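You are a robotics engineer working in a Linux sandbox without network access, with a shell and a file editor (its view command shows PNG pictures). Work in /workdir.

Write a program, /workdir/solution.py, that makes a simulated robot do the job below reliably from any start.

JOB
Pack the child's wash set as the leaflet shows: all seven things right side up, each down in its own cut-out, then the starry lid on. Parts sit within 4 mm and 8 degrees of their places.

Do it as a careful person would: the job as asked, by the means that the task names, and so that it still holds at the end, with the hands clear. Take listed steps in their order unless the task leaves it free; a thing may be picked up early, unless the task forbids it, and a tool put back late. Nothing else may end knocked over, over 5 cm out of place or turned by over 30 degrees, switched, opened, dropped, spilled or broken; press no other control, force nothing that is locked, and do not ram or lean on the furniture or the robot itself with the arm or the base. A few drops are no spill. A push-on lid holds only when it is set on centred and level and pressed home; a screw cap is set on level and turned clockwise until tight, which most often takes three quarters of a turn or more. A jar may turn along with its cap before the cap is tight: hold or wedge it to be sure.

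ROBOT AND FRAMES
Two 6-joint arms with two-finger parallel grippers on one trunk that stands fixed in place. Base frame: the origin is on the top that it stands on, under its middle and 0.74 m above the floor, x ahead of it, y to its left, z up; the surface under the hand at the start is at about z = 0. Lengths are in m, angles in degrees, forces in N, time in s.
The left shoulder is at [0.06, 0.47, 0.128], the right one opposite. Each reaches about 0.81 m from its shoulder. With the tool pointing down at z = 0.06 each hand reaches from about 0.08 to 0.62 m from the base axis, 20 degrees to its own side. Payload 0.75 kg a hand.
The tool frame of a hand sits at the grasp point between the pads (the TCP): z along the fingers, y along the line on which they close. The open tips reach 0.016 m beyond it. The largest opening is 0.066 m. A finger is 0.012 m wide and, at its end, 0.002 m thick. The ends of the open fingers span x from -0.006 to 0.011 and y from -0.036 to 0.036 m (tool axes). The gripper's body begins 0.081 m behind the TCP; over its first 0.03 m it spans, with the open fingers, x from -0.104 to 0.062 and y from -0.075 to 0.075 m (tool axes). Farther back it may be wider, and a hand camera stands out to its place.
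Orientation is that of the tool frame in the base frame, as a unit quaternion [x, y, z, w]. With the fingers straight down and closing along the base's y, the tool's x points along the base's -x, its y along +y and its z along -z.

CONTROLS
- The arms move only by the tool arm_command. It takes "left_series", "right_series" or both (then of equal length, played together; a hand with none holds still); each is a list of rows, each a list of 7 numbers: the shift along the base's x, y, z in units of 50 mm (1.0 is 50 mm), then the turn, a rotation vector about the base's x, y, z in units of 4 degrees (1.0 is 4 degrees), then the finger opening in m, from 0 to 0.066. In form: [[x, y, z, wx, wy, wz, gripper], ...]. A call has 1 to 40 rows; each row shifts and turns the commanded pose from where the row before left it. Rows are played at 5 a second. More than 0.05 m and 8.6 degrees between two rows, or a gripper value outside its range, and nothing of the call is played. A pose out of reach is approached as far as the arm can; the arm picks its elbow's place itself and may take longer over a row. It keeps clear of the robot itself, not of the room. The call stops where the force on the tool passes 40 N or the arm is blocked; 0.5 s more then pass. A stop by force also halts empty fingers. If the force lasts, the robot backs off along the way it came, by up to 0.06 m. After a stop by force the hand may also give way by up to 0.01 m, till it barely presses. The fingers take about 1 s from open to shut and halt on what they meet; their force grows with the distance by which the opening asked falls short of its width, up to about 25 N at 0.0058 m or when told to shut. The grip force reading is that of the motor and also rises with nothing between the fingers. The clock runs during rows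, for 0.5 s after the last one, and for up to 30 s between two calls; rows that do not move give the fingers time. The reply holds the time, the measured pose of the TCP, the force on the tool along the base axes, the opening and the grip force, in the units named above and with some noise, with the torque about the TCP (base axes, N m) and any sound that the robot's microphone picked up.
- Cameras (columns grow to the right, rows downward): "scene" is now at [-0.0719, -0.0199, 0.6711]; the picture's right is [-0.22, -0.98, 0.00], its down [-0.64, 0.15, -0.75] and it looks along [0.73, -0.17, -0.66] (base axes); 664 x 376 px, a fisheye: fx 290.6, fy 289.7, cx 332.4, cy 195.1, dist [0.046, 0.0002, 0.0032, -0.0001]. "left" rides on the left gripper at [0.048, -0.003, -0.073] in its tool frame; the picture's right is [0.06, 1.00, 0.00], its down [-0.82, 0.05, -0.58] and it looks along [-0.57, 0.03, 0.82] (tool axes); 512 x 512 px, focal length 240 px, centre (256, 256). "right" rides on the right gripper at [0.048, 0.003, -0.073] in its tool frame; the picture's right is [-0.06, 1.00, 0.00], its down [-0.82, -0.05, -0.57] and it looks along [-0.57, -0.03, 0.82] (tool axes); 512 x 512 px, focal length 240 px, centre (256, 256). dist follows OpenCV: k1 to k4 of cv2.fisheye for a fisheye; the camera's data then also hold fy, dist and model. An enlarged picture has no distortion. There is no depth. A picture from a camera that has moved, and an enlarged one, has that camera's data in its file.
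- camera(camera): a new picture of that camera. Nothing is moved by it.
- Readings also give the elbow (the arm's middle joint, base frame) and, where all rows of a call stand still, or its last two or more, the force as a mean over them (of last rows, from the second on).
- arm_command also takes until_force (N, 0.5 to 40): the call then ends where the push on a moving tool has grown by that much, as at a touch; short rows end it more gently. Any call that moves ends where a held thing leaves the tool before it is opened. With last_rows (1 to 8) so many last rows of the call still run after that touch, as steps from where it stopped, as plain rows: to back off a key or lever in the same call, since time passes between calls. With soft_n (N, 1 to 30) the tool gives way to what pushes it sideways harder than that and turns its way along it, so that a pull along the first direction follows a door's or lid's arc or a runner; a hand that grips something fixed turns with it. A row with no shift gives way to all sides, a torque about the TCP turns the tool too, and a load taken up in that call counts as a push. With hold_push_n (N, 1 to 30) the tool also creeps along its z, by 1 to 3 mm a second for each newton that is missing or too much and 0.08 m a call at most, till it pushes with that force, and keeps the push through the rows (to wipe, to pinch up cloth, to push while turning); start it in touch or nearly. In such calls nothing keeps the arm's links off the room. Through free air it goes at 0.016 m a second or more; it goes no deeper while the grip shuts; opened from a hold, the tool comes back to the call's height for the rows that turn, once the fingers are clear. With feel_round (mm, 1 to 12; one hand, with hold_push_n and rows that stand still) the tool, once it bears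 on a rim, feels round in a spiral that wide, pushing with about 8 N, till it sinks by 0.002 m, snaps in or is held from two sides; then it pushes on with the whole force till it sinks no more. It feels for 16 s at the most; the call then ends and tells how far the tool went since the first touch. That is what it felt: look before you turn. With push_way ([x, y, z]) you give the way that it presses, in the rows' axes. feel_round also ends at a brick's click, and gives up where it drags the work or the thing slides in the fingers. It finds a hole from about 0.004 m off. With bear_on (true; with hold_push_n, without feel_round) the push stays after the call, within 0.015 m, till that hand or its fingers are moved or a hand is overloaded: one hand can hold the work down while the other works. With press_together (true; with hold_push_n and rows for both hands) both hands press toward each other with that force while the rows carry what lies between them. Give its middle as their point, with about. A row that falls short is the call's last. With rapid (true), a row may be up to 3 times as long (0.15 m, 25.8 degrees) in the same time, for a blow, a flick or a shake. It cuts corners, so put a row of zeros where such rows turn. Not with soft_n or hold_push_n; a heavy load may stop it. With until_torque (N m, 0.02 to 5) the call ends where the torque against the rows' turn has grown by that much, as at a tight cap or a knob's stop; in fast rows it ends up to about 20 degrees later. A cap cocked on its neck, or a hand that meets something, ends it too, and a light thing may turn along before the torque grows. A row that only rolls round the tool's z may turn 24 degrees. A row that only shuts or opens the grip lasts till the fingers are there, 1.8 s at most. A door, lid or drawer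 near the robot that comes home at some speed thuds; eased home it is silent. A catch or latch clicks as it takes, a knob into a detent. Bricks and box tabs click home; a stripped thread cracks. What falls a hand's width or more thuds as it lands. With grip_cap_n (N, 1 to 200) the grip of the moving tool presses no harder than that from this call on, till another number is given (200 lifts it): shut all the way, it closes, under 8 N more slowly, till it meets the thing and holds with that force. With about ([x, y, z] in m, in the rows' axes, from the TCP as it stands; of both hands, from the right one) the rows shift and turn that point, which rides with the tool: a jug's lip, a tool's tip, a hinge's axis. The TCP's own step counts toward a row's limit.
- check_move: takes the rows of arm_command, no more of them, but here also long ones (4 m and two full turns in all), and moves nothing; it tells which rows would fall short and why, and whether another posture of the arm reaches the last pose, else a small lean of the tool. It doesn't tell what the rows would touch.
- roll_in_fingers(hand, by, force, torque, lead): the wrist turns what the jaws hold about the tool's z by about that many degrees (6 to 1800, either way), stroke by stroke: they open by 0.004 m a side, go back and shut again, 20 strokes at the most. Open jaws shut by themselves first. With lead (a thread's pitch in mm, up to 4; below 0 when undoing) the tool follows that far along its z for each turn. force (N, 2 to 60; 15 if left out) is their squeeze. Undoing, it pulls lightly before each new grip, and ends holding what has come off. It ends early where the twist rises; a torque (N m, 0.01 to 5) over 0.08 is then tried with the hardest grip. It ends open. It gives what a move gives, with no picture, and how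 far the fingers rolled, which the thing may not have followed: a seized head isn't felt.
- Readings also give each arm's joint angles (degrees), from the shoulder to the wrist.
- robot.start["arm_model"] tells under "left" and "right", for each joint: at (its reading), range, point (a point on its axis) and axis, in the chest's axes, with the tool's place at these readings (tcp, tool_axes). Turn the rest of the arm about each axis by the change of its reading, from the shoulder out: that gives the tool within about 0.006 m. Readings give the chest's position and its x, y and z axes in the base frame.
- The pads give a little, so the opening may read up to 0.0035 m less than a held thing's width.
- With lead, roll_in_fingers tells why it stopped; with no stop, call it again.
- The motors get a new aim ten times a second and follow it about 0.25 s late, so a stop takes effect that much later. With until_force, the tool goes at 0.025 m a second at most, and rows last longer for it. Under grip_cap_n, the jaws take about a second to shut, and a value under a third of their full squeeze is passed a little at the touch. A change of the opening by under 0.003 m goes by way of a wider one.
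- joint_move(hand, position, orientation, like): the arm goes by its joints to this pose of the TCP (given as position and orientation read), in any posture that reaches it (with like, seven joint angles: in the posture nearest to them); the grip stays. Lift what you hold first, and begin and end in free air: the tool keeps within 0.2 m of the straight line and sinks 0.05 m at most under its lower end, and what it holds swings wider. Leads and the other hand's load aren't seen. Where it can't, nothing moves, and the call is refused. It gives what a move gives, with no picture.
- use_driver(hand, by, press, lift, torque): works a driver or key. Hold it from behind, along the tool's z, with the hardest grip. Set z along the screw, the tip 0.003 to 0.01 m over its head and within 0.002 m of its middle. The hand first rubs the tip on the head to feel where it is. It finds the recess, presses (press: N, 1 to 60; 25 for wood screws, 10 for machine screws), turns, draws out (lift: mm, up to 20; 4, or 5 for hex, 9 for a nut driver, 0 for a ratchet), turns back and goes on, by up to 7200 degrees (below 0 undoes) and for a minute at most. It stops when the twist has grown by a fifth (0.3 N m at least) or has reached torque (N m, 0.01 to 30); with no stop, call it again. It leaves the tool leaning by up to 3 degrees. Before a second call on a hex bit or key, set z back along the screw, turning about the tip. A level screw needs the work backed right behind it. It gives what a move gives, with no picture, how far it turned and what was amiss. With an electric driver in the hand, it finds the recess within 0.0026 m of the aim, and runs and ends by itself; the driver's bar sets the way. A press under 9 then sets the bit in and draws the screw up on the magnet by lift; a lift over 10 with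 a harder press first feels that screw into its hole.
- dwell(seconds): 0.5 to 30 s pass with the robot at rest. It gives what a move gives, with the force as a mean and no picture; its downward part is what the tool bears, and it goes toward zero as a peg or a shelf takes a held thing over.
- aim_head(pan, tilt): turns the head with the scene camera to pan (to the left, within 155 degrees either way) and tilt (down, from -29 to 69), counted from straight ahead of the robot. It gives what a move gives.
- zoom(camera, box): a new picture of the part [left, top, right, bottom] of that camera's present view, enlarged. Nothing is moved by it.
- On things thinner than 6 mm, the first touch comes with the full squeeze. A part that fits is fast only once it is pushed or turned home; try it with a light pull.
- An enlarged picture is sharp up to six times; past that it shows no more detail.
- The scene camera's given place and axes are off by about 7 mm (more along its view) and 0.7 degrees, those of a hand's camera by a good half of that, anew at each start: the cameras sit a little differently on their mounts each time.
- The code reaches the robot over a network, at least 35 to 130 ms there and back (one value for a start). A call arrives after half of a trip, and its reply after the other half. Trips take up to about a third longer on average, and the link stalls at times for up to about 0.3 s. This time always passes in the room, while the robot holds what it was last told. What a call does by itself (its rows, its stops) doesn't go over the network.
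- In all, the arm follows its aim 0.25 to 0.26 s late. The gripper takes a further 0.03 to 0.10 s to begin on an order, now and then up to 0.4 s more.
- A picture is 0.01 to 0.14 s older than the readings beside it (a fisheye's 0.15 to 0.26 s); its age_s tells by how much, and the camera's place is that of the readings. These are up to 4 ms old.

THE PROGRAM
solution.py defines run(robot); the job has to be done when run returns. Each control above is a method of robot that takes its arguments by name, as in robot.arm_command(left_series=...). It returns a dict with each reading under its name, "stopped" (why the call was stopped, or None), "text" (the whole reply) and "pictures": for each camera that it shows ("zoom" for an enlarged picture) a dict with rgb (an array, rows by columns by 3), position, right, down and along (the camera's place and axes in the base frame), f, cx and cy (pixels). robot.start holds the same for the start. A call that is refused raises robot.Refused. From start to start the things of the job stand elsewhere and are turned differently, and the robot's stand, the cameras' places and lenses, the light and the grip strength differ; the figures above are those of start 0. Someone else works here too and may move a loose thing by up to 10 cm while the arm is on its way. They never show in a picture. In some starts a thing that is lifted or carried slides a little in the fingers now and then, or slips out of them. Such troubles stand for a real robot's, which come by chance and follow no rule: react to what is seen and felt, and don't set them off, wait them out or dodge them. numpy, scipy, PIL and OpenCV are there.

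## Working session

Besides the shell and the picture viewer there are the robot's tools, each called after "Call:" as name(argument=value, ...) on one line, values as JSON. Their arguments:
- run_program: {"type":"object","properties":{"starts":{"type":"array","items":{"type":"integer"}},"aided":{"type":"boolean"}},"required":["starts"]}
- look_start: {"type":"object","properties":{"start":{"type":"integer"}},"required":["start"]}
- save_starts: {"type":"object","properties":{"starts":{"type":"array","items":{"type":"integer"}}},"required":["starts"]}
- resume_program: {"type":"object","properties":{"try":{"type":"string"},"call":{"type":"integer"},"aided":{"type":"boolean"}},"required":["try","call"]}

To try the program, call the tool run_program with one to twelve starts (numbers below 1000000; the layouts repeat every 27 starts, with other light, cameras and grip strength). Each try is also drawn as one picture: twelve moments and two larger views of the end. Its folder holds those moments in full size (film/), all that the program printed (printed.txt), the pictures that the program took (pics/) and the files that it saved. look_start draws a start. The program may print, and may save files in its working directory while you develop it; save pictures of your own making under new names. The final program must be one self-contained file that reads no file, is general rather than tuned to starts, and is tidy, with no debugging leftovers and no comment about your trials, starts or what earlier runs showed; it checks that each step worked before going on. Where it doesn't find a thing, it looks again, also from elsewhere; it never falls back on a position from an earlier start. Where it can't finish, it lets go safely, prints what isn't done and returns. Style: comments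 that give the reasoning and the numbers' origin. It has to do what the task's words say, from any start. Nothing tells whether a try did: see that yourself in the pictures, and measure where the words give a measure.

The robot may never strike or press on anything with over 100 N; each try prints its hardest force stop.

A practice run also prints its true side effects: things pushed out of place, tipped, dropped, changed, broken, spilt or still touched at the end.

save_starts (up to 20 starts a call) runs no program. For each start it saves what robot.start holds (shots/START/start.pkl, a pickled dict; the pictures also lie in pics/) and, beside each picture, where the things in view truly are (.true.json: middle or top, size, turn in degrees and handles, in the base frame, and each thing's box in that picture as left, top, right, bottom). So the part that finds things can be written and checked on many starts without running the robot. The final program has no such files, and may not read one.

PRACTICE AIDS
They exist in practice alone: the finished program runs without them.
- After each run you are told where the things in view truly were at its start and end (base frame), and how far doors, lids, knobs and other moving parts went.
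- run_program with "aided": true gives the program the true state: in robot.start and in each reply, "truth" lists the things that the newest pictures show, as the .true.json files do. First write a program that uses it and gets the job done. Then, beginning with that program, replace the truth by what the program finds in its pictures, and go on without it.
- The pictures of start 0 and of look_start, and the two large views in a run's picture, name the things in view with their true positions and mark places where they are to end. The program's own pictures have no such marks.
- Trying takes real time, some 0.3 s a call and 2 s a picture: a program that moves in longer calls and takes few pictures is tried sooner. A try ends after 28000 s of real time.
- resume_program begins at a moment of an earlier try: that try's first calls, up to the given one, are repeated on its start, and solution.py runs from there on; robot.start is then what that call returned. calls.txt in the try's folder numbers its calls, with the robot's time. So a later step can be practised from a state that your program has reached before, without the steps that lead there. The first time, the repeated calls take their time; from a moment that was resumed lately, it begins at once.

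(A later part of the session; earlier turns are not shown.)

```bash
cd /workdir; wc -l src/*; cat src/10_geom.py src/11_debug.py src/20_shapes.py src/25_models.py
```

```text
   128 src/10_geom.py
    11 src/11_debug.py
   142 src/20_shapes.py
   153 src/25_models.py
   280 src/30_vision.py
   257 src/35_scene.py
   269 src/40_arm.py
   360 src/50_plan.py
   508 src/60_job.py
     9 src/90_run.py
  2117 total
from collections import Counter
from contextlib import suppress
from functools import cached_property, lru_cache
from itertools import product

import cv2
import numpy as np
from scipy.spatial.transform import Rotation


class Setback(Exception):
    """A step didn't work out; the text says what was seen or felt."""


# --------------------------------------------------------------------------------------
# Poses: 4 x 4 matrices. Lengths are in mm and angles in degrees throughout.
# --------------------------------------------------------------------------------------

UP = np.array([0, 0, 1.0])


def pose(place=(0, 0, 0), rx=0.0, ry=0.0, rz=0.0):
    """Turned about x, then y, then z, and put at a place."""
    angles = np.radians([rx, ry, rz])
    (ca, cb, cc), (sa, sb, sc) = np.cos(angles), np.sin(angles)
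    return np.array([[cc * cb, cc * sb * sa - sc * ca, cc * sb * ca + sc * sa, place[0]],
                     [sc * cb, sc * sb * sa + cc * ca, sc * sb * ca - cc * sa, place[1]],
                     [-sb, cb * sa, cb * ca, place[2]],
                     [0, 0, 0, 1.0]])


def inverse(T):
    back = np.eye(4)
    back[:3, :3] = T[:3, :3].T
    back[:3, 3] = -T[:3, :3].T @ T[:3, 3]
    return back


def apply(T, points):
    return np.asarray(points) @ T[:3, :3].T + T[:3, 3]


def shifted(T, by):
    moved = T.copy()
    moved[:3, 3] += by
    return moved


def rotation(vector):
    T = np.eye(4)
    T[:3, :3] = cv2.Rodrigues(np.radians(vector))[0]
    return T


def from_step(step):
    """The pose for a step of six numbers: shift, then rotation vector."""
    return shifted(rotation(step[3:6]), step[:3])


def to_step(T):
    return np.r_[T[:3, 3], Rotation.from_matrix(T[:3, :3]).as_rotvec(degrees=True)]


def spread_about(T, spread):
    """The covariance of steps that spread along and about the axes of the pose T."""
    axes = T[:3, :3]
    slopes = np.block([[axes, np.radians(np.cross(T[:3, 3], axes.T)).T], [np.zeros((3, 3)), axes]])
    return slopes @ np.diag(np.square(spread)) @ slopes.T


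def yaw_of(T):
    return np.degrees(np.arctan2(T[1, 0], T[0, 0]))


def tilt_of(T):
    return np.degrees(np.arccos(np.clip(T[2, 2], -1, 1)))


def lean_of(tool):
    return 180 - tilt_of(tool)


def wrap(angle):
    return (angle + 180) % 360 - 180


def unit(v):
    return v / (np.linalg.norm(v, axis=-1, keepdims=True) + 1e-12)


def rectangle(length, width, x=0.0, y=0.0):
    return np.array([[-1, -1], [1, -1], [1, 1], [-1, 1]]) * [length / 2, width / 2] + [x, y]


def circle(diameter, x=0.0, y=0.0, sides=32):
    """A polygon whose flats lie on the circle."""
    a = (np.arange(sides) + 0.5) * 2 * np.pi / sides
    return np.c_[np.cos(a), np.sin(a)] * diameter / 2 / np.cos(np.pi / sides) + [x, y]


def mirrored(half):
    """The outline of which the half with y < 0 is given, from -x to +x."""
    half = np.array(half, float)
    return np.vstack([half, half[::-1] * [1, -1]])


def at_height(outline, z):
    return np.c_[outline, np.full(len(outline), float(z))]


def side_normals(outline):
    """Outward normals of the sides of an anticlockwise outline."""
    along = unit(np.roll(outline, -1, 0) - outline)
    return np.c_[along[:, 1], -along[:, 0]]


def grown(outline, by):
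    after = side_normals(outline)
    before = np.roll(after, 1, 0)
    return outline + by * (after + before) / (1 + (after * before).sum(1))[:, None]


def sample_lines(starts, ends, spacing):
    """Points spread over straight lines, their directions, and the line that each is on."""
    counts = np.maximum(1, (np.linalg.norm(ends - starts, axis=1) / spacing).astype(int))
    line = np.repeat(np.arange(len(starts)), counts)
    part = np.concatenate([(np.arange(n) + 1) / (n + 1) for n in counts])[:, None]
    return starts[line] + (ends - starts)[line] * part, unit(ends - starts)[line], line
import itertools, pickle, time  #DBG
np.set_printoptions(precision=2, suppress=True, linewidth=220)  #DBG
COUNTER = itertools.count(); FITS = []; LOG = []; CLOCK = [0.0]; MOVES = []; LOCATES = []  #DBG
def fmt(x): return '%.2f' % x if isinstance(x, (float, np.floating)) else ' '.join(map(fmt, x)) if isinstance(x, tuple) else '[' + ' '.join('%.1f' % v for v in x) + ']' if isinstance(x, np.ndarray) else str(x)  #DBG
def note(*a): LOG.append('%6.1f ' % CLOCK[0] + fmt(a))  #DBG
def dbg_fit(shape, p, guess, spread, reaches, hidden, start, r, draw):  #DBG
    if getattr(p, 'draw', None) is not None: p.draw.append(draw)  #DBG
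    FITS.append(dict(name=shape.name, index=p.index, place=p.place.copy(), gain=p.gain, guess=guess, spread=spread, reaches=reaches, start=start, t=CLOCK[0], cuts=[t.name for t in getattr(shape, 'cut_outs', ())],  #DBG
                     hidden=cv2.imencode('.png', hidden)[1], result=r.place, share=r.share, hits=r.hits, cov=r.covariance, draw=draw))  #DBG
def dbg_save():  #DBG
    open('log.txt', 'w').write('\n'.join(LOG) + '\n'); pickle.dump((FITS, MOVES, LOCATES), open('fits.pkl', 'wb'))  #DBG


# --------------------------------------------------------------------------------------
# Shapes. Each is known to the cameras by the borders of its own colour. A border is given
# as points, the directions along it, and the directions in which the colour ends.
# --------------------------------------------------------------------------------------

class Solid:
    """An upright convex prism with rounded edges."""

    def __init__(self, outline, low, high, rounding=0.0, glossy=False, spacing=2.5):
        self.outline, self.low, self.high = outline, low, high
        self.rounding, self.glossy = rounding, glossy
        self.corners = np.vstack([at_height(outline, low), at_height(outline, high)])
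        core, n = grown(outline, -rounding), len(outline)
        foot, top = at_height(core, low + rounding), at_height(core, high - rounding)
        self.normals = np.vstack([at_height(side_normals(outline), 0), [0, 0, -1], [0, 0, 1]])
        self.offsets = np.r_[(self.normals[:n, :2] * outline).sum(1), -low, high]
        side = np.arange(n)
        faces = np.c_[np.r_[side, side, side], np.r_[[n] * n, [n + 1] * n, np.roll(side, 1)]]
        self.points, self.along, line = sample_lines(
            np.vstack([foot, top, foot]),
            np.vstack([np.roll(foot, -1, 0), np.roll(top, -1, 0), top]), spacing)
        self.faces = faces[line]

    def silhouette(self, eye):
        """The edges between a face that the eye sees and one that it doesn't.

        A glossy side that is only grazed mirrors the table, so its top edge counts as well.
        """
        lit = unit(eye - self.points)[:, None] @ self.normals[self.faces].transpose(0, 2, 1)
        seen, grazed = lit[:, 0] > 0, lit[:, 0] < 0.25
        on = seen[:, 0] != seen[:, 1]
        if self.glossy:
            on |= seen.all(1) & (grazed[:, 0] != grazed[:, 1])
        points, along = self.points[on], self.along[on]
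        out = unit(np.cross(along, points - eye))
        averted = self.normals[self.faces[np.arange(len(on)), lit[:, 0].argmin(1)]][on]
        out *= np.sign((out * averted).sum(1))[:, None]
        return points + self.rounding * out, along, out

    def covers(self, points, eye, margin=0.0):
        """Which of the points lie behind this solid as the eye sees them."""
        start = points @ self.normals.T - self.offsets - margin
        rate = (eye - points) @ self.normals.T
        cut = -start / np.where(abs(rate) < 1e-9, 1e-9, rate)
        enter = np.where(rate < 0, cut, 0).max(1)
        leave = np.where(rate >= 0, cut, 1).min(1)
        return np.maximum(enter, 0) < np.minimum(leave, 1)


def flat_border(outline, z, spacing, closed=True):
    """The border along a level outline that has the colour on its left."""
    corners = at_height(outline, z)
    count = len(corners) - (not closed)
    points, along, _ = sample_lines(corners[:count], np.roll(corners, -1, 0)[:count], spacing)
    return points, along, np.cross(along, [0, 0, 1.0])


def joined(borders):
    return tuple(np.vstack(column) for column in zip(*borders))


def some(border, keep):
    return tuple(column[keep] for column in border)


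def block_round(shape, place, margin):
    """Points that enclose a shape at its place with a margin to all sides."""
    low, high = shape.corners.min(0), shape.corners.max(0)
    outline = rectangle(*shape.size[:2], *(low + high)[:2] / 2)
    corners = apply(place, np.vstack([at_height(outline, 0), at_height(outline, high[2])]))
    return (corners[:, None] + at_height(circle(2 * margin, sides=8), 0)).reshape(-1, 3)


def lowest(shape, place):
    return apply(place, shape.corners)[:, 2].min()


class Print:
    """An area on a face that lacks the colour. The face is given by a pose with z outward.

    edge: the only part of the outline that borders on the colour, if not all of it does.
    """

    def __init__(self, face, outline, edge=None, spacing=2.5):
        self.corners, self.normal = apply(face, at_height(outline, 0)), face[:3, 2]
        points, along, out = flat_border(outline[::-1] if edge is None else edge, 0, spacing, edge is None)
        self.border = apply(face, points), along @ face[:3, :3].T, out @ face[:3, :3].T

    def faces(self, eye):
        return unit(eye - self.corners[0]) @ self.normal > 0.25


class Thing:
    """A thing made of solids, with its origin under its middle and its length along x.

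    The first solid is its coloured body; the others are pale.
    turns: how often in a full turn it fits its place.
    grip: (x, z, width): the fingertips' place on it, and its width there.
    plain: a test, given the eye, for the points of its silhouettes where its colour ends.
    words: points on its top that have a tint of its colour, unlike those opposite them.
    """

    def __init__(self, name, colour, solids, turns, grip, prints=(), plain=None, words=None):
        self.name, self.colour, self.solids, self.turns = name, colour, solids, turns
        self.grip_x, self.grip_z, self.width = grip
        self.prints, self.plain, self.words = prints, plain, words
        self.corners = np.vstack([solid.corners for solid in solids])
        self.size = np.ptp(self.corners, axis=0)
        self.top = solids[0].high
        self.radius = np.linalg.norm(self.corners[:, :2], axis=1).max()
        low, high = solids[0].corners.min(0), solids[0].corners.max(0)
        self.middle = np.array([(low[0] + high[0]) / 2, 0, self.top / 2])     # of its body

    def turned(self, **angles):
        """Its pose in its own frame after a turn about its middle."""
        return pose(self.middle, **angles) @ pose(-self.middle)

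    def borders(self, eye):
        body, found = self.solids[0], []
        for solid in self.solids:
            points, along, out = solid.silhouette(eye)
            keep = self.plain(points, eye) if self.plain else np.ones(len(points), bool)
            others = [other for other in self.solids[1:] if other is not solid]
            if solid is not body:       # a pale part shows where it stands before the body
                behind = eye + (points + 2 * out - eye) * 3
                keep &= body.covers(behind, eye) & ~body.covers(points, eye, 0.5)
                for other in others:
                    keep &= ~other.covers(behind, eye)
                out = -out
            found.append(some((points, along, out), keep))
        found = joined(found + [area.border for area in self.prints if area.faces(eye)])
        for other in self.solids[1:]:
            found = some(found, ~other.covers(found[0], eye, -0.8))
        return found

    def patches(self, eye):
        """Convex patches, back to front, that make its picture: (corners, coloured)."""
        solids = sorted(self.solids, key=lambda s: -np.linalg.norm(s.corners.mean(0) - eye))
        return ([(solid.corners, solid is self.solids[0]) for solid in solids]
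                + [(area.corners, False) for area in self.prints if area.faces(eye)])


class Box:
    """The box: 266 x 201 x 48 with 3 mm walls; its insert lies between 5 and 15 mm up."""

    name, colour, turns, words = 'box', 'teal', 1, None
    FLOOR, INSERT, RIM = 5.0, 15.0, 48.0
    OUTER, INNER = rectangle(266, 201), rectangle(260, 195)

    def __init__(self, cut_outs):
        self.cut_outs = cut_outs        # thing: outline, for those that are still empty
        self.solids = [Solid(self.OUTER, 0, self.RIM, spacing=5)]
        self.corners, self.top, self.radius = self.solids[0].corners, self.INSERT, 167.0
        self.size = np.ptp(self.corners, axis=0)
        self.lips = {thing: (flat_border(outline, self.INSERT, 3), flat_border(outline, self.FLOOR, 3))
                     for thing, outline in cut_outs.items()}
        self.seam = flat_border(self.INNER[::-1], self.INSERT, 5)
        self.rim = flat_border(self.INNER[::-1], self.RIM, 5)
        self.walls = [Solid(rectangle(*((3, 201) if x else (266, 3)), 131.5 * x, 99 * y), 0, self.RIM, spacing=99)
                      for x, y in ((1, 0), (-1, 0), (0, 1), (0, -1))]

    def borders(self, eye):
        def passes(border, z, outline):
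            """Whether the line of sight to each point is inside the outline at that height."""
            points = border[0]
            crossing = points + (eye - points) * (z - points[:, 2:]) / (eye[2] - points[:, 2:])
            outline = outline.astype(np.float32)
            return np.array([cv2.pointPolygonTest(outline, (x, y), True) > 0.7 for x, y, _ in crossing])

        # A cut-out's teal floor ends at the lip on the near side, at the wall's foot on the far.
        within = [self.seam]
        for thing, outline in self.cut_outs.items():
            lip, foot = self.lips[thing]
            within += [some(lip, passes(lip, self.FLOOR, outline)),
                       some(foot, passes(foot, self.INSERT, outline))]
        within = joined(within)
        return joined([some(within, passes(within, self.RIM, self.INNER)),
                       some(self.rim, passes(self.rim, self.INSERT, grown(self.INNER, -2))),
                       self.solids[0].silhouette(eye)])

    def patches(self, eye):
        patches = [(self.corners, True), (at_height(self.INNER, self.INSERT), False)]
        patches += [(at_height(grown(outline, -2), 10), True) for outline in self.cut_outs.values()]
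        for corner, following in zip(self.OUTER, np.roll(self.OUTER, -1, 0)):
            wall = np.array([corner, following])
            patches.append((np.vstack([at_height(wall, self.INSERT), at_height(wall, self.RIM)]), True))
        return patches


class Fingers:
    """The straight edges near the fingertips, in the tool frame, as the hand's camera sees them."""

    name, colour = 'fingers', 'dark'
    TIP = np.array([2.5, 0.0, 16.0])    # midway between the middles of the two tips

    def __init__(self, opening):
        self.opening = opening

    def section(self, back, side):
        """A finger's corners so far behind its tip: a 10 x 1.8 mm end that widens as a wedge."""
        near, far = 5 + 0.2 * back, -5 - 0.367 * back
        inner, outer = 0.103 * back - 0.13, 1.64 + 0.443 * back
        corners = np.array([[near, inner, -back], [near, outer, -back],
                            [far, outer, -back], [far, inner, -back]])
        return (corners + [0, self.opening / 2, 0]) * [1, side, 1] + self.TIP

    def borders(self, eye):
        lines = []
        for side in (-1, 1):
            tip = self.section(0, side)
            lines += [(self.section(20, side)[1], tip[1], [1, 0, 0]), (tip[0], tip[3], [0, -side, 0]),
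                      (tip[3], self.section(35, side)[3], [0, -side, 0])]
        starts, ends, outs = np.array(lines).transpose(1, 0, 2)
        points, along, line = sample_lines(starts, ends, 1.2)
        return points, along, outs[line]


# The set, as measured in close pictures. The tips grip 11 mm up, so that they stay just
# above the insert when a thing is down in its 10 mm deep cut-out.
ROUND = 24      # a round thing is tried at this many turns


def carton(name, colour, length, width, height):
    """Along one edge of its top runs a band three waves long; each long side has a bar code.

    Below the band, the colour shows only where that side is well in view.
    """
    x = np.linspace(-length / 2, length / 2, 37)[1:-1]
    wave = np.c_[x, -width * (0.361 + 0.052 * np.sin(6 * np.pi * (x / length + 0.5)))]
    prints = [Print(pose((0, 0, height)), rectangle(length, 0.14 * width, 0, -0.43 * width), wave)]
    prints += [Print(pose(rz=end) @ pose((0, -width / 2, 0), rx=90),
                     rectangle(0.293 * length, 0.62 * height, 0.306 * length, 0.49 * height), spacing=1.5)
               for end in (0, 180)]

    def plain(points, eye):
        below_band = (points[:, 2] < height - 2) & (unit(eye)[1] < -0.3)
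        return (points[:, 1] > -0.28 * width) | below_band | (unit(eye)[2] < 0.25)

    body = Solid(rectangle(length, width), 0, height, 1.3, glossy=True)
    return Thing(name, colour, [body], 2, (0, 11, width), prints, plain)


def tin(name, colour, diameter, height):
    """A coloured cap, 9 mm deep, on a pale pot."""
    return Thing(name, colour, [Solid(circle(diameter), height - 9, height, 1.3),
                                Solid(circle(diameter - 2, sides=12), 0, height - 9)],
                 ROUND, (0, 11, diameter), plain=lambda p, eye: p[:, 2] > height - 9.5)


def shampoo():
    """Its cap is as pale as the table, but the label's upper line of words is green."""
    label = Print(pose((0, 0, 26)), rectangle(59.3, 26.7, -9.9))
    words = at_height(np.mgrid[-34:15:1.5, 1:9:1].reshape(2, -1).T, 26)
    return Thing('shampoo', 'green', [Solid(rectangle(76.2, 40, -9.9), 0, 26, 6, glossy=True),
                                      Solid(rectangle(20, 24, 38), 2, 24)],
                 1, (-8, 11, 40), [label], lambda p, eye: (p[:, 0] < 20) | (abs(p[:, 1]) > 14), words)


def boat():
    """Hull, cabin and funnel."""
    return Thing('bath boat', 'red',
                 [Solid(mirrored([(-31, -18), (11, -18), (31, -4)]), 0, 24.5, 2.5, glossy=True),
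                  Solid(rectangle(25.7, 22, -11.2), 23, 32, 1.5),
                  Solid(circle(10, -11.2, 0, 12), 32, 39, 1)], 1, (-7, 11, 36))


def starry_lid():
    """A 21 mm deep lid with a round knob. The dots among its stars serve as marks."""
    dots = [(-128.9, 51.5, 5.4), (-123.1, -89.8, 6.1), (-116.2, -30.6, 7.1), (-103.8, -6.2, 6.7),
            (-92.8, -22.7, 6.9), (-72.7, 83.2, 5.9), (-61.1, -17.3, 7.0), (-39.3, 87.5, 7.1),
            (-24.6, 97.1, 5.7), (-22.9, -44.5, 5.7), (-2.8, -76.6, 6.2), (-1.6, 85.4, 5.1),
            (12.0, -85.0, 6.6), (51.9, 7.3, 5.9), (55.2, 74.4, 6.7), (65.4, -20.1, 7.6),
            (82.9, -55.8, 5.0), (121.8, 99.4, 6.6)]
    return Thing('lid', 'teal', [Solid(rectangle(275, 210), 0, 21, 0.5, spacing=5),
                                 Solid(circle(29, sides=12), 21, 47)], 1, (0, 29, 29),
                 [Print(pose((0, 0, 21)), circle(d, x, y, 8), spacing=5) for x, y, d in dots],
                 lambda p, eye: np.hypot(p[:, 0], p[:, 1]) > 30)


# The leaflet's order: each thing, the middle of its cut-out in the box, and that cut-out's
# outline, which leaves 1.5 mm all round.
STEPS = [(carton('toothbrush carton', 'orange', 160, 22, 22), (-33, 67), rectangle(163, 25)),
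         (tin('balm tin', 'pink', 34, 22), (94, 63), circle(37, sides=16)),
         (carton('tooth gel carton', 'blue', 108, 30, 26), (-60, 14), rectangle(111, 33)),
         (shampoo(), (64, 6), mirrored([(-49.5, -21.5), (29.5, -21.5), (29.5, -13.5), (49.5, -13.5)])),
         (carton('soap carton', 'yellow', 62, 44, 24), (-82, -52), rectangle(65, 47)),
         (tin('cream tin', 'purple', 48, 24), (-3, -52), circle(51, sides=16)),
         (boat(), (77, -55), mirrored([(-32.5, -19.5), (11.5, -19.5), (32.5, -4.8)]))]
THINGS = [thing for thing, _, _ in STEPS]
CUT_OUTS = {thing: outline + middle for thing, middle, outline in STEPS}
LID = starry_lid()
HOMES = {thing: pose((*middle, Box.FLOOR)) for thing, middle, _ in STEPS}
HOMES[LID] = pose((0, 0, Box.RIM - 18))     # its 3 mm top rests on the rim
```

```bash
cd /workdir; cat src/30_vision.py src/35_scene.py
```

```text
# --------------------------------------------------------------------------------------
# Seeing
# --------------------------------------------------------------------------------------

# Hue, its half range, and the usual saturation, once the beige table is made neutral.
COLOURS = {'red': (2, 15, 0.7), 'orange': (28, 14, 0.7), 'yellow': (52, 15, 0.75),
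           'green': (120, 45, 0.5), 'teal': (191, 20, 0.62), 'blue': (225, 18, 0.68),
           'purple': (264, 22, 0.58), 'pink': (320, 28, 0.26)}
EDGE_NOISE = 0.8    # px for one point; one alone is good to 0.2, but neighbours err alike


def camera_pose(data):
    T = np.eye(4)
    u, _, vt = np.linalg.svd(np.array([data['right'], data['down'], data['along']]).T)
    T[:3, :3] = u @ vt
    T[:3, 3] = 1000 * np.asarray(data['position'])
    return T


def white_balance(rgb):
    """Gains that take most of the tint out of the table, the largest pale area in view.

    A quarter of it is left in, lest the table turn pink where it lies in bluish shade.
    """
    pixels = rgb[::4, ::4].reshape(-1, 3).astype(float)
    most = pixels.max(1)
    pale = (pixels.min(1) > 0.5 * most) & (most >= np.percentile(most, 50))
    table = np.median(pixels[pale], 0) + 1 if pale.sum() > 200 else np.ones(3)
    return (table[1] / table) ** 0.75


class Picture:
    """A pinhole picture, the place it was taken from, and what is known to hide parts of it."""

    def __init__(self, data, place, gain):
        self.rgb = data['rgb'].astype(np.float32) * np.float32(gain)
        self.place, self.f = place, data['f']
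        self.centre = np.array([data['cx'], data['cy']]) - 0.5
        self.size = np.array(self.rgb.shape[1::-1])
        self.hidden = np.zeros(self.rgb.shape[:2], np.uint8)
        self.hsv = cv2.cvtColor(self.rgb, cv2.COLOR_RGB2HSV)
        self.maps = {}
        self.index = next(COUNTER); self.gain = gain  #DBG

    def project(self, points):
        local = apply(inverse(self.place), points)
        return local[..., :2] / np.maximum(local[..., 2:], 1.0) * self.f + self.centre

    def on_plane(self, pixels, z):
        rays = np.c_[(np.atleast_2d(pixels) - self.centre) / self.f, np.ones(len(pixels))]
        rays = rays @ self.place[:3, :3].T
        eye = self.place[:3, 3]
        return eye + rays * ((z - eye[2]) / np.minimum(rays[:, 2], -0.05))[:, None]

    def reaches(self, place, rough):
        """How far, in px, the rounds of a fit look for a shape that may be so many mm off a place."""
        first = int(np.clip(rough * self.f / np.linalg.norm((self.place - place)[:3, 3]), 6, 24))
        return first, first, first // 2 + 3, 6, 4, 3, 3

    def colour(self, name):
        """How strongly each pixel has the colour: 0 for none, about 1 for the usual."""
        if name not in self.maps:
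            hue, saturation, value = cv2.split(self.hsv)
            if name == 'dark':
                dim, bright = np.log(np.percentile(value, [20, 85]) + [5, 6])
                strength = np.clip((bright - np.log(value + 5)) / (bright - dim), 0, 1) ** 1.5
            else:
                middle, spread, usual = COLOURS[name]
                near = np.clip(2.5 - 2 * abs(wrap(hue - middle)) / spread, 0, 1)
                chroma = saturation * value / (value + 12)      # black has no hue to trust
                strength = near * np.maximum(chroma - 0.04, 0) / usual
            self.maps[name] = strength.astype(np.float32)
        return self.maps[name]

    def cover(self, points, margin=3):
        """A mask of the convex body with these corners."""
        mask = np.zeros_like(self.hidden)
        hull = cv2.convexHull(np.clip(self.project(points), -9000, 9000).astype(np.int32))
        cv2.fillConvexPoly(mask, hull, 1)
        if margin:
            cv2.polylines(mask, [hull], True, 1, 2 * margin)
        return mask

    def mask(self, placed, margin=3):
        """A mask of shapes at their places, given as (shape, place)."""
        mask = np.zeros_like(self.hidden)
        for shape, place in placed:
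            for solid in shape.solids:
                mask |= self.cover(apply(place, solid.corners), margin)
        return mask


def pick_pixels(image, pixels, outside=0.0):
    pixels = pixels.astype(np.float32)
    return cv2.remap(image, pixels[..., 0], pixels[..., 1], cv2.INTER_LINEAR,
                     borderMode=cv2.BORDER_CONSTANT, borderValue=outside)


def find_borders(picture, colour, pixels, normals, reach):
    """Looks along each normal for the end of the colour: (offsets in px, which were found)."""
    width = int(np.clip(reach, 4, 12))                  # of the two windows, in half pixels
    offsets = np.arange(-2 * reach - width - 5, 2 * reach + width + 6) / 2
    lines = pixels[:, None] + offsets[:, None] * normals[:, None]
    aside = normals[:, None, ::-1] * [1, -1]
    strength = sum(pick_pixels(picture.colour(colour), lines + k * aside) for k in (-1, 0, 1)) / 3
    total = np.cumsum(strength, 1)
    at = np.arange(width + 5, len(offsets) - width - 5)
    inside = (total[:, at - 2] - total[:, at - 2 - width]) / width
    outside = (total[:, at + 1 + width] - total[:, at + 1]) / width
    step = (inside - outside) / (inside + 0.25)         # relative, as glare pales the colour
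    best = np.argmax(step - 0.2 * abs(offsets[at]) / reach, 1)
    rows = np.arange(len(best))
    found = step[rows, best] > 0.4
    # The colour's strength isn't linear in the pixels, so the fine place comes from the
    # steepest change between the two sides' own colours.
    near = at[best][:, None] + np.arange(-5, 6)
    rgb = sum(pick_pixels(picture.rgb, lines[rows[:, None], near] + k * aside) for k in (-1, 0, 1))
    change = rgb[:, -2] - rgb[:, 1]
    slope = ((rgb[:, 2:] - rgb[:, :-2]) * change[:, None]).sum(2)
    peak = slope.max(1)
    found &= peak > 0.3 * (change ** 2).sum(1)          # the rim of a glare is soft
    weight = np.maximum(slope - 0.4 * peak[:, None], 0) + 1e-6
    return (weight * offsets[near[:, 1:-1]]).sum(1) / weight.sum(1), found


class Fit:
    """A fitted pose, its uncertainty in its own axes, and how well the picture bears it out."""

    def __init__(self, place, covariance, hits, share):
        self.place, self.covariance, self.hits, self.share = place, covariance, hits, share
        self.score = 0.0        # of the match that it came from


def fit(shape, picture, guess, spread, reaches=(10, 6, 4, 3, 3), hidden=None, start=None):
    """Moves a shape till its borders lie on the picture's. spread: how far off the guess may be."""
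    hidden = picture.hidden if hidden is None else picture.hidden | hidden
    stiffness = np.zeros((7, 7))
    spread = np.asarray(spread, float)
    stiffness[:6, :6] = np.linalg.inv(spread) if spread.ndim == 2 else np.diag(spread ** -2)
    stiffness[6, 6] = 0.3 ** -2         # the seventh unknown: px by which the colour spreads
    place, bloom = guess if start is None else start, 0.0
    for reach in reaches:
        view = inverse(picture.place) @ place
        points, along, out = shape.borders(inverse(view)[:3, 3])
        pixels = picture.project(apply(place, points))
        normals = unit(picture.project(apply(place, points + 0.1 * along)) - pixels)[:, ::-1] * [1, -1]
        outward = picture.project(apply(place, points + 0.1 * out)) - pixels
        normals *= np.sign((normals * outward).sum(1))[:, None]
        shown = ((pixels > 6) & (pixels < picture.size - 7)).all(1) & (apply(view, points)[:, 2] > 15)
        shown[shown] = hidden[tuple(pixels[shown].round().astype(int).T[::-1])] == 0
        if shown.sum() < 8:
            return Fit(guess, np.linalg.inv(stiffness)[:6, :6], 0, 0.0)
        points, pixels, normals = points[shown], pixels[shown], normals[shown]
        offsets, found = find_borders(picture, shape.colour, pixels, normals, reach)
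        seen = pixels + offsets[:, None] * normals
        for scale in (reach / 2, reach / 3, reach / 5):
            view = inverse(picture.place) @ place
            local = apply(view, points)
            flat = local[:, :2] / local[:, 2:]
            miss = ((seen - flat * picture.f - picture.centre) * normals).sum(1) - bloom
            pull = (np.c_[normals, -(normals * flat).sum(1)] * picture.f / local[:, 2:]) @ view[:3, :3]
            slopes = np.c_[pull, np.radians(np.cross(points, pull)), np.ones(len(pull))]
            weight = found / (1 + (miss / scale) ** 2) ** 2 / max(EDGE_NOISE, scale) ** 2
            information = slopes.T @ (slopes * weight[:, None]) + stiffness
            strain = np.r_[to_step(inverse(guess) @ place), bloom]
            step = np.linalg.solve(information, slopes.T @ (weight * miss) - stiffness @ strain)
            place, bloom = place @ from_step(step), bloom + step[6]
    hits = found & (abs(miss - slopes @ step) < np.maximum(1.0, 0.3 * picture.f / local[:, 2]))
    result = Fit(place, np.linalg.inv(information)[:6, :6], int(hits.sum()), hits.mean())
    dbg_fit(shape, picture, guess, spread, reaches, hidden, start, result, (pixels, seen, found, hits, bloom, miss - slopes @ step, points))  #DBG
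    return result


def match(shape, picture, near, reach, yaws, hidden=None):
    """Slides and turns a shape over a level plane: [(score up to 1, pose)], one for each yaw.

    near gives its height and lie. The picture is first redrawn as seen from straight above,
    so that one template serves for every place.
    """
    cell = max(1.5, shape.radius / 55)
    middle = apply(near, shape.corners.mean(0))
    level, eye = apply(near, [0, 0, shape.top])[2], picture.place[:3, 3]
    half = int((shape.radius + 35) / cell)
    span = np.arange(-half - int(reach / cell), half + int(reach / cell) + 1) * cell
    grid = np.stack(np.broadcast_arrays(middle[0] + span, middle[1] + span[:, None], level), -1)
    known = 1 - (picture.hidden if hidden is None else picture.hidden | hidden)
    above = pick_pixels(known * np.clip(picture.colour(shape.colour) * 5 - 1.6, -1, 1), picture.project(grid))
    known = pick_pixels(known, picture.project(grid))
    results = []
    for yaw in yaws:
        place = pose(middle, rz=yaw) @ shifted(near, -middle)
        coloured, body = np.zeros((2, 2 * half + 1, 2 * half + 1), np.uint8)
        for corners, has_colour in shape.patches(apply(inverse(place), eye)):
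            rays = apply(place, corners) - eye
            flat = (eye + rays * (level - eye[2]) / rays[:, 2:] - middle)[:, :2] / cell + half
            hull = cv2.convexHull((flat * 16).astype(np.int32))
            cv2.fillConvexPoly(coloured, hull, int(has_colour), shift=4)
            cv2.fillConvexPoly(body, hull, 1, shift=4)
        bare = cv2.dilate(body, np.ones((7, 7), np.uint8)) - coloured
        template = np.float32(coloured / max(coloured.sum(), 1) - bare / bare.sum()) / 2
        _, score, _, at = cv2.minMaxLoc(cv2.matchTemplate(above, template, cv2.TM_CCORR))
        shown = (abs(template) * known[at[1]:, at[0]:][:len(body), :len(body)]).sum()
        results.append((score / max(shown, 0.4), shifted(place, [span[at[0] + half], span[at[1] + half], 0])))
    return results


def merit(shape, picture, found):
    """Borders found less borders missed. A tie goes to the upright, and a label's words count."""
    value = found.hits * (2 - 1 / max(found.share, 0.01)) + 4 * found.place[2, 2]
    if shape.words is not None and apply(inverse(found.place), picture.place[:3, 3])[2] > shape.top + 10:
        both = [apply(T, shape.words) for T in (found.place, found.place @ shape.turned(rz=180))]
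        tints = np.log(pick_pixels(picture.rgb, picture.project(both)).mean(1) + 1) @ [-0.5, 1, -0.5]
        value += np.clip(600 * (tints[0] - tints[1]), -40, 40)
    return value


def best_fit(shape, picture, fits):
    return max(filter(None, fits), key=lambda found: merit(shape, picture, found), default=None)


def in_base_axes(place, spread):
    """A spread along and about the base's axes, for a shape at that place."""
    return spread_about(shifted(inverse(place), -inverse(place)[:3, 3]), spread)


def right_way(thing, picture, found, spread, hidden=None, tumbled=False):
    """A silhouette hardly tells a thing's ends or faces apart, so its other ways are tried."""
    ends = (0,) if thing.turns == ROUND else (0, 180)
    rolls = (0, 90, 180, 270) if tumbled and thing is not LID else (0,)
    best, most = found, merit(thing, picture, found) + 4
    for turn in [thing.turned(rx=roll, rz=end) for roll in rolls for end in ends][1:]:
        guess = found.place @ turn
        other = fit(thing, picture, guess, in_base_axes(guess, spread), picture.reaches(guess, 6), hidden)
        other.score = found.score
        if other.hits and merit(thing, picture, other) > most:
            best, most = other, merit(thing, picture, other)
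    return best


def attitudes(thing):
    """The ways in which a thing that has fallen may be tipped, some 20 degrees apart."""
    if thing is LID:
        return [thing.turned(rx=a, ry=b) for a in (0, -12, 12) for b in (0, -10, 10)]
    pitches = (0,) if thing.turns == ROUND else (0, -18, 18) if thing.size[0] > 120 else np.linspace(-90, 90, 9)
    rolls = np.arange(0, 181 if thing.turns == ROUND else 360, 22.5)
    return [thing.turned(rx=roll, ry=pitch) for roll in rolls for pitch in pitches]


def locate(shape, picture, near, reach, yaws, spread, hidden=None, heights=(0,), rough=3, tumbled=False):
    """Matches a shape within reach of a place and fits it there. None if it isn't there.

    rough: mm by which the match may be off, which sets how far the fit looks at first.
    tumbled: it may lie in any attitude.
    """
    matches = []
    for turn in attitudes(shape) if tumbled else [np.eye(4)]:
        found = sorted(((score, start, z) for z in heights for score, start in
                        match(shape, picture, shifted(near, [0, 0, z]) @ turn, reach, yaws, hidden)),
                       key=lambda found: -found[0])
        other_way = [other for other in found if other[1][:3, 0] @ found[0][1][:3, 0] < 0]
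        matches += found[:1] if tumbled else found[:3] + other_way[:2]      # a shadow can pass for a band
    LOCATES.append(dict(name=shape.name, index=picture.index, place=picture.place.copy(), gain=picture.gain, t=CLOCK[0], near=near, reach=reach, yaws=list(yaws), spread=spread, heights=heights, rough=rough, tumbled=tumbled, cuts=[t.name for t in getattr(shape, 'cut_outs', ())], hidden=cv2.imencode('.png', picture.hidden if hidden is None else picture.hidden | hidden)[1]))  #DBG
    fits = []
    # Most things come to rest on a face, so such attitudes get a head start.
    for score, start, z in sorted(matches, key=lambda found: -found[0] - 0.2 * abs(found[1][2, :3]).max() ** 8)[:24]:
        if score < 0.3:
            continue
        guess = shifted(start, [0, 0, -z])
        found = fit(shape, picture, guess, in_base_axes(guess, spread), picture.reaches(near, rough), hidden, start)
        found.score = score
        if found.hits >= 10:
            fits.append(found)
        if found.share > 0.8 and not tumbled:
            break
    best = best_fit(shape, picture, fits)
    if best and isinstance(shape, Thing):
        best = right_way(shape, picture, best, spread, hidden, tumbled)
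    return best if best and best.share > 0.4 else None


# --------------------------------------------------------------------------------------
# The table as the head sees it
# --------------------------------------------------------------------------------------

ON_TABLE = [10, 10, 1.5, 0.5, 0.5, 6]   # spread of a guess for a thing that lies flat
ANYHOW = [8, 8, 12, 12, 12, 8]          # and for one that may lie on or against others


class Head:
    """The scene camera. Its place is given only to 7 mm and 0.7 degrees, and is corrected."""

    AIMS = [(5, 55), (25, 50), (-15, 50), (5, 66)]      # the first shows the whole table

    def __init__(self, robot):
        self.robot, self.lens = robot, robot.start['pictures']['scene']
        self.correction, self.gain, self.aim, self.given = np.eye(4), None, None, None

    def turn_to(self, aim):
        if aim != self.aim:
            self.robot.aim_head(pan=aim[0], tilt=aim[1])
            self.aim = aim
            self.given = camera_pose(self.robot.camera(camera='scene')['pictures']['scene'])
            next(COUNTER)  #DBG

    def look(self, points):
        """An enlarged, undistorted picture that takes in these points."""
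        local = apply(inverse(self.given @ self.correction), points)
        angle = np.arctan2(np.linalg.norm(local[:, :2], axis=1), local[:, 2])[:, None]
        bent = angle * (1 + self.lens['dist'][0] * angle ** 2)
        pixels = unit(local[:, :2]) * bent * self.lens['f'] + [self.lens['cx'], self.lens['cy']]
        box = square_about(pixels, 60, self.lens['rgb'].shape[1::-1])
        data = self.robot.zoom(camera='scene', box=box)['pictures']['zoom']
        if self.gain is None:
            self.gain = white_balance(data['rgb'])
        return Picture(data, self.given @ self.correction, self.gain)


def square_about(pixels, least, size):
    """A square box round these pixels that stays within a picture of that size."""
    low, high = np.clip(pixels.min(0), 0, size), np.clip(pixels.max(0), 0, size)
    side = np.clip((high - low).max() * 1.04, least, min(size))
    corner = np.clip((low + high - side) / 2, 0, np.subtract(size, side))
    return [int(v) for v in (*corner, *(corner + side))]


def levelled(place, z=0.0):
    return pose((place[0, 3], place[1, 3], z), rz=yaw_of(place))


def on_board(points):
    """From the leaflet's own (rightward, upward) to its frame: it leans back by 27 degrees."""
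    right, up = np.asarray(points, float).T
    return np.c_[up * np.sin(np.radians(27)), -right, up * np.cos(np.radians(27))]


BOARD = on_board([(-210, 0), (210, 0), (210, 297), (-210, 297)])        # an A3 sheet


def find_leaflet(picture):
    """The middle of the leaflet's foot, found by the three teal lids in its bottom row."""
    lids = [np.array(outline, float) for outline in (
        [(-186, 37), (-127, 26), (-116, 63), (-175, 75)], [(-74, 33), (7, 17), (25, 73), (-58, 91)],
        [(82, 15), (171, 15), (171, 84), (82, 84)])]
    inside, outside = (on_board(np.vstack([flat_border(grown(lid, by), 0, 14)[0][:, :2]
                                           for lid in lids for by in rings]))
                       for rings in ((-3, -11), (3, 9)))
    teal = np.clip(picture.colour('teal') * 3 - 0.8, 0, 1)
    best = np.array([560.0, 0, 0])
    for reach, steps in (((200, 280, 24), (29, 41, 9)), ((14, 14, 6), (9, 9, 9))):
        x, y, yaws = (np.linspace(b - r, b + r, n) for b, r, n in zip(best, reach, steps))
        places = at_height(np.stack(np.meshgrid(x, y), -1).reshape(-1, 2), 0)[:, None]
        scores = np.array([
            sum(sign * pick_pixels(teal, picture.project(places + apply(pose(rz=yaw), marks))).mean(1)
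                for sign, marks in ((1, inside), (-1, outside))) for yaw in yaws])
        turn, at = np.unravel_index(scores.argmax(), scores.shape)
        best = np.r_[places[at, 0, :2], yaws[turn]]
    note('leaflet', best, scores.max())  #DBG
    return pose((*best[:2], 0), rz=best[2]) if scores.max() > 0.55 else None


def find_edge(picture, start, way, length):
    """How far from the base, along way, the pale table ends. start: a line across the way."""
    steps = np.arange(0, length, 3.0)
    points = np.linspace(*start, 25)[:, None] + np.outer(steps, way)
    value = np.log(pick_pixels(picture.hsv[..., 2], picture.project(points), np.nan) + 10)
    drop = np.median(np.nan_to_num(value[:, :-6] - value[:, 6:]), 0)
    first = np.argmax(drop > 0.7 * drop.max())
    return (points[0, first + 5] @ way) if drop.max() > 0.1 else None


def all_yaws(thing):
    """Turns so close that its ends are at most 7 mm from the nearest."""
    return np.arange(0, 360, np.clip(800 / thing.radius, 5, 15))


def locate_tumbled(thing, picture, middle, reach, hidden):
    """Finds a thing in any attitude, with its middle near a point."""
    return locate(thing, picture, pose(middle - thing.middle), reach, all_yaws(thing), ANYHOW, hidden,
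                  rough=12 if thing is LID else 4, tumbled=True)


class Table:
    """Where everything stands, as last seen."""

    HALVES = [at_height(rectangle(720, 640, 370, y), 0) for y in (290, -230)]

    def __init__(self, robot):
        self.head = Head(robot)
        self.places, self.packed = {}, {}      # poses on the table, and poses in the box
        self.astray = set()         # things that may have fallen, and so may lie anyhow
        self.box, self.box_place, self.leaflet = Box(CUT_OUTS), None, None
        self.edges = {}

    def set_packed(self, thing, home):
        """home: its pose in the box, or None if it isn't packed after all."""
        if home is None:
            self.places[thing] = self.box_place @ self.packed.pop(thing)
            self.astray.add(thing)
        else:
            self.packed[thing] = home
            del self.places[thing]
        self.box = Box({other: outline for other, outline in CUT_OUTS.items() if other not in self.packed})

    def contents(self, box_place):
        return [(thing, box_place @ home) for thing, home in self.packed.items()]

    def over_box(self, point, margin=0):
        return (abs(apply(inverse(self.box_place), point)[:2]) < Box.OUTER[2] + margin).all()

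    def walls_before(self, picture, point):
        """A mask of those walls of the box that stand between the camera and a point."""
        mask = np.zeros_like(picture.hidden)
        eye, point = apply(inverse(self.box_place), [picture.place[:3, 3], point])
        for wall in self.box.walls:
            middle = wall.corners.mean(0) * [1, 1, 0]
            if ((eye - middle) @ middle) * ((point - middle) @ middle) < 0:
                mask |= picture.cover(apply(self.box_place, wall.corners), 2)
        return mask

    def record(self, thing, place):
        """A camera tells depth least well, but nothing lies under the table or the box's floor."""
        floor = Box.FLOOR if thing is not LID and self.over_box(apply(place, thing.middle)) else 0
        self.places[thing] = shifted(place, [0, 0, max(floor - lowest(thing, place), 0)])

    def survey(self, arms, wanted=None):
        """Looks for the box and all that is loose, from more aims till the wanted thing is seen."""
        loose = [thing for thing in [LID] + THINGS
                 if thing not in self.packed and all(arm.held is not thing for arm in arms)]
        for aim in Head.AIMS:
            self.head.turn_to(aim)
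            pictures = [self.head.look(half) for half in self.HALVES]
            for picture in pictures:
                for arm in arms:
                    picture.hidden |= arm.mask(picture)
            if LID in loose and LID in self.astray and self.find(LID, pictures, self.head.look):
                loose.remove(LID)       # it comes first, as it may hide the box
            if not self.find_box(pictures) and (LID in loose or LID not in self.astray):
                continue
            loose = [thing for thing in loose if not self.find(thing, pictures, self.head.look)]
            if wanted not in loose:
                return True
            self.astray.add(wanted)
        if self.box_place is None:
            raise Setback("I can't see the box")
        return False

    def find_box(self, pictures):
        if self.box_place is None:
            return self.find_fixtures(pictures)
        if LID in self.places and self.over_box(self.places[LID][:3, 3]):
            return True         # too little of it shows for a search
        found = self.search(self.box, pictures)
        if found:
            self.box_place = levelled(found.place)
        return bool(found)

    def find_fixtures(self, pictures):
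        """The first sight of the box, which levels the camera, the leaflet and the table's edges."""
        left, right = pictures
        self.leaflet = find_leaflet(right)
        found = self.search(self.box, pictures)
        if not found:
            return False
        self.box_place = levelled(found.place)
        move = self.box_place @ inverse(found.place)
        self.head.correction = inverse(self.head.given) @ move @ self.head.given
        for picture in pictures:
            picture.place = move @ picture.place
        self.leaflet = find_leaflet(right)
        if self.leaflet is None:
            self.leaflet = find_leaflet(left)
        self.edges = {'left': find_edge(left, ([400, 440, 0], [700, 440, 0]), [0, 1, 0], 400),
                      'far': find_edge(left, ([660, 380, 0], [660, 520, 0]), [1, 0, 0], 300),
                      'right': find_edge(right, ([450, -440, 0], [720, -440, 0]), [0, -1, 0], 300)}
        note('edges', self.edges, 'correction', to_step(self.head.correction))  #DBG
        return True

    def find(self, thing, pictures, look_closer):
        found = self.search(thing, pictures, look_closer)
        if found:
            self.record(thing, found.place)
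        return bool(found)

    def search(self, shape, pictures, look_closer=None):
        """The best fit of a shape at any of the largest patches of its colour."""
        astray, fits, tried = shape in self.astray, [], []
        for picture in pictures:
            hidden = picture.hidden.copy()
            if self.leaflet is not None:
                hidden |= picture.cover(apply(self.leaflet, BOARD), 0)
            if shape is LID and not astray:
                hidden |= picture.mask([(self.box, self.box_place)], 1)
            elif shape is self.box and LID in self.places:
                hidden |= picture.mask([(LID, self.places[LID])], 1)
            patches = (picture.colour(shape.colour) > 0.4) & (hidden == 0)
            _, _, stats, middles = cv2.connectedComponentsWithStats(patches.astype(np.uint8))
            middles = picture.on_plane(middles[1:], shape.top)
            area = stats[1:, 4] * (np.linalg.norm(middles - picture.place[:3, 3], axis=1) / picture.f) ** 2
            area *= (middles[:, 1] > -560) & (middles[:, 0] > -80) & (middles[:, 0] < 820)
            for patch in np.argsort(-area)[:2]:
                middle = middles[patch]
                if area[patch] < (0.03 if astray else 0.1) * shape.size[0] * shape.size[1]:
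                    break
                if not astray:
                    fits.append(self.identify(shape, picture, middle, hidden))
                elif all(np.linalg.norm(middle - other) > shape.radius for other in tried):
                    tried.append(middle)
                    fits.append(self.identify_astray(shape, look_closer, middle))
                    if fits[-1] and fits[-1].share > 0.8:
                        break
        best = max(filter(None, fits), key=lambda found: found.score * found.share, default=None)
        note('search', shape.name, *((best.score, best.share, best.hits, apply(best.place, getattr(shape, 'middle', [0, 0, 0])), yaw_of(best.place), 'tilt', tilt_of(best.place)) if best else ()))  #DBG
        return best

    def identify(self, shape, picture, middle, hidden):
        """A shape that stands on the table, with a patch of its colour about that middle."""
        near = pose((*middle[:2], 0))
        if shape is self.box and self.box_place is None:
            return locate(shape, picture, near, 190, range(0, 360, 4), [10, 10, 15, 2, 2, 6], hidden)
        if shape is self.box:       # once it is full, it looks the same either way round
            return locate(shape, picture, near, 190, yaw_of(self.box_place) + np.arange(-60, 61, 4), ON_TABLE, hidden)
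        if shape is LID:
            return locate(shape, picture, near, 190, range(0, 180, 4), ON_TABLE, hidden)
        return locate(shape, picture, near, shape.radius, [0] if shape.turns == ROUND else all_yaws(shape),
                      ON_TABLE, hidden | self.walls_before(picture, middle))

    def identify_astray(self, thing, look_closer, middle):
        """From a closer picture: as ever if it plainly stands on the table, else in any attitude."""
        reach = 150 if thing is LID else max(thing.radius / 2, 25)
        picture = look_closer(middle + at_height(circle(2 * thing.radius + 2 * reach, sides=8), 0))
        hidden = picture.hidden if thing is LID else self.walls_before(picture, middle)
        flat = None if self.over_box(middle, -10) else self.identify(thing, picture, middle, hidden)
        if flat and flat.share > 0.8:
            return right_way(thing, picture, flat, ON_TABLE, hidden, tumbled=True)
        return best_fit(thing, picture, [flat, locate_tumbled(thing, picture, middle, reach, hidden)])
```

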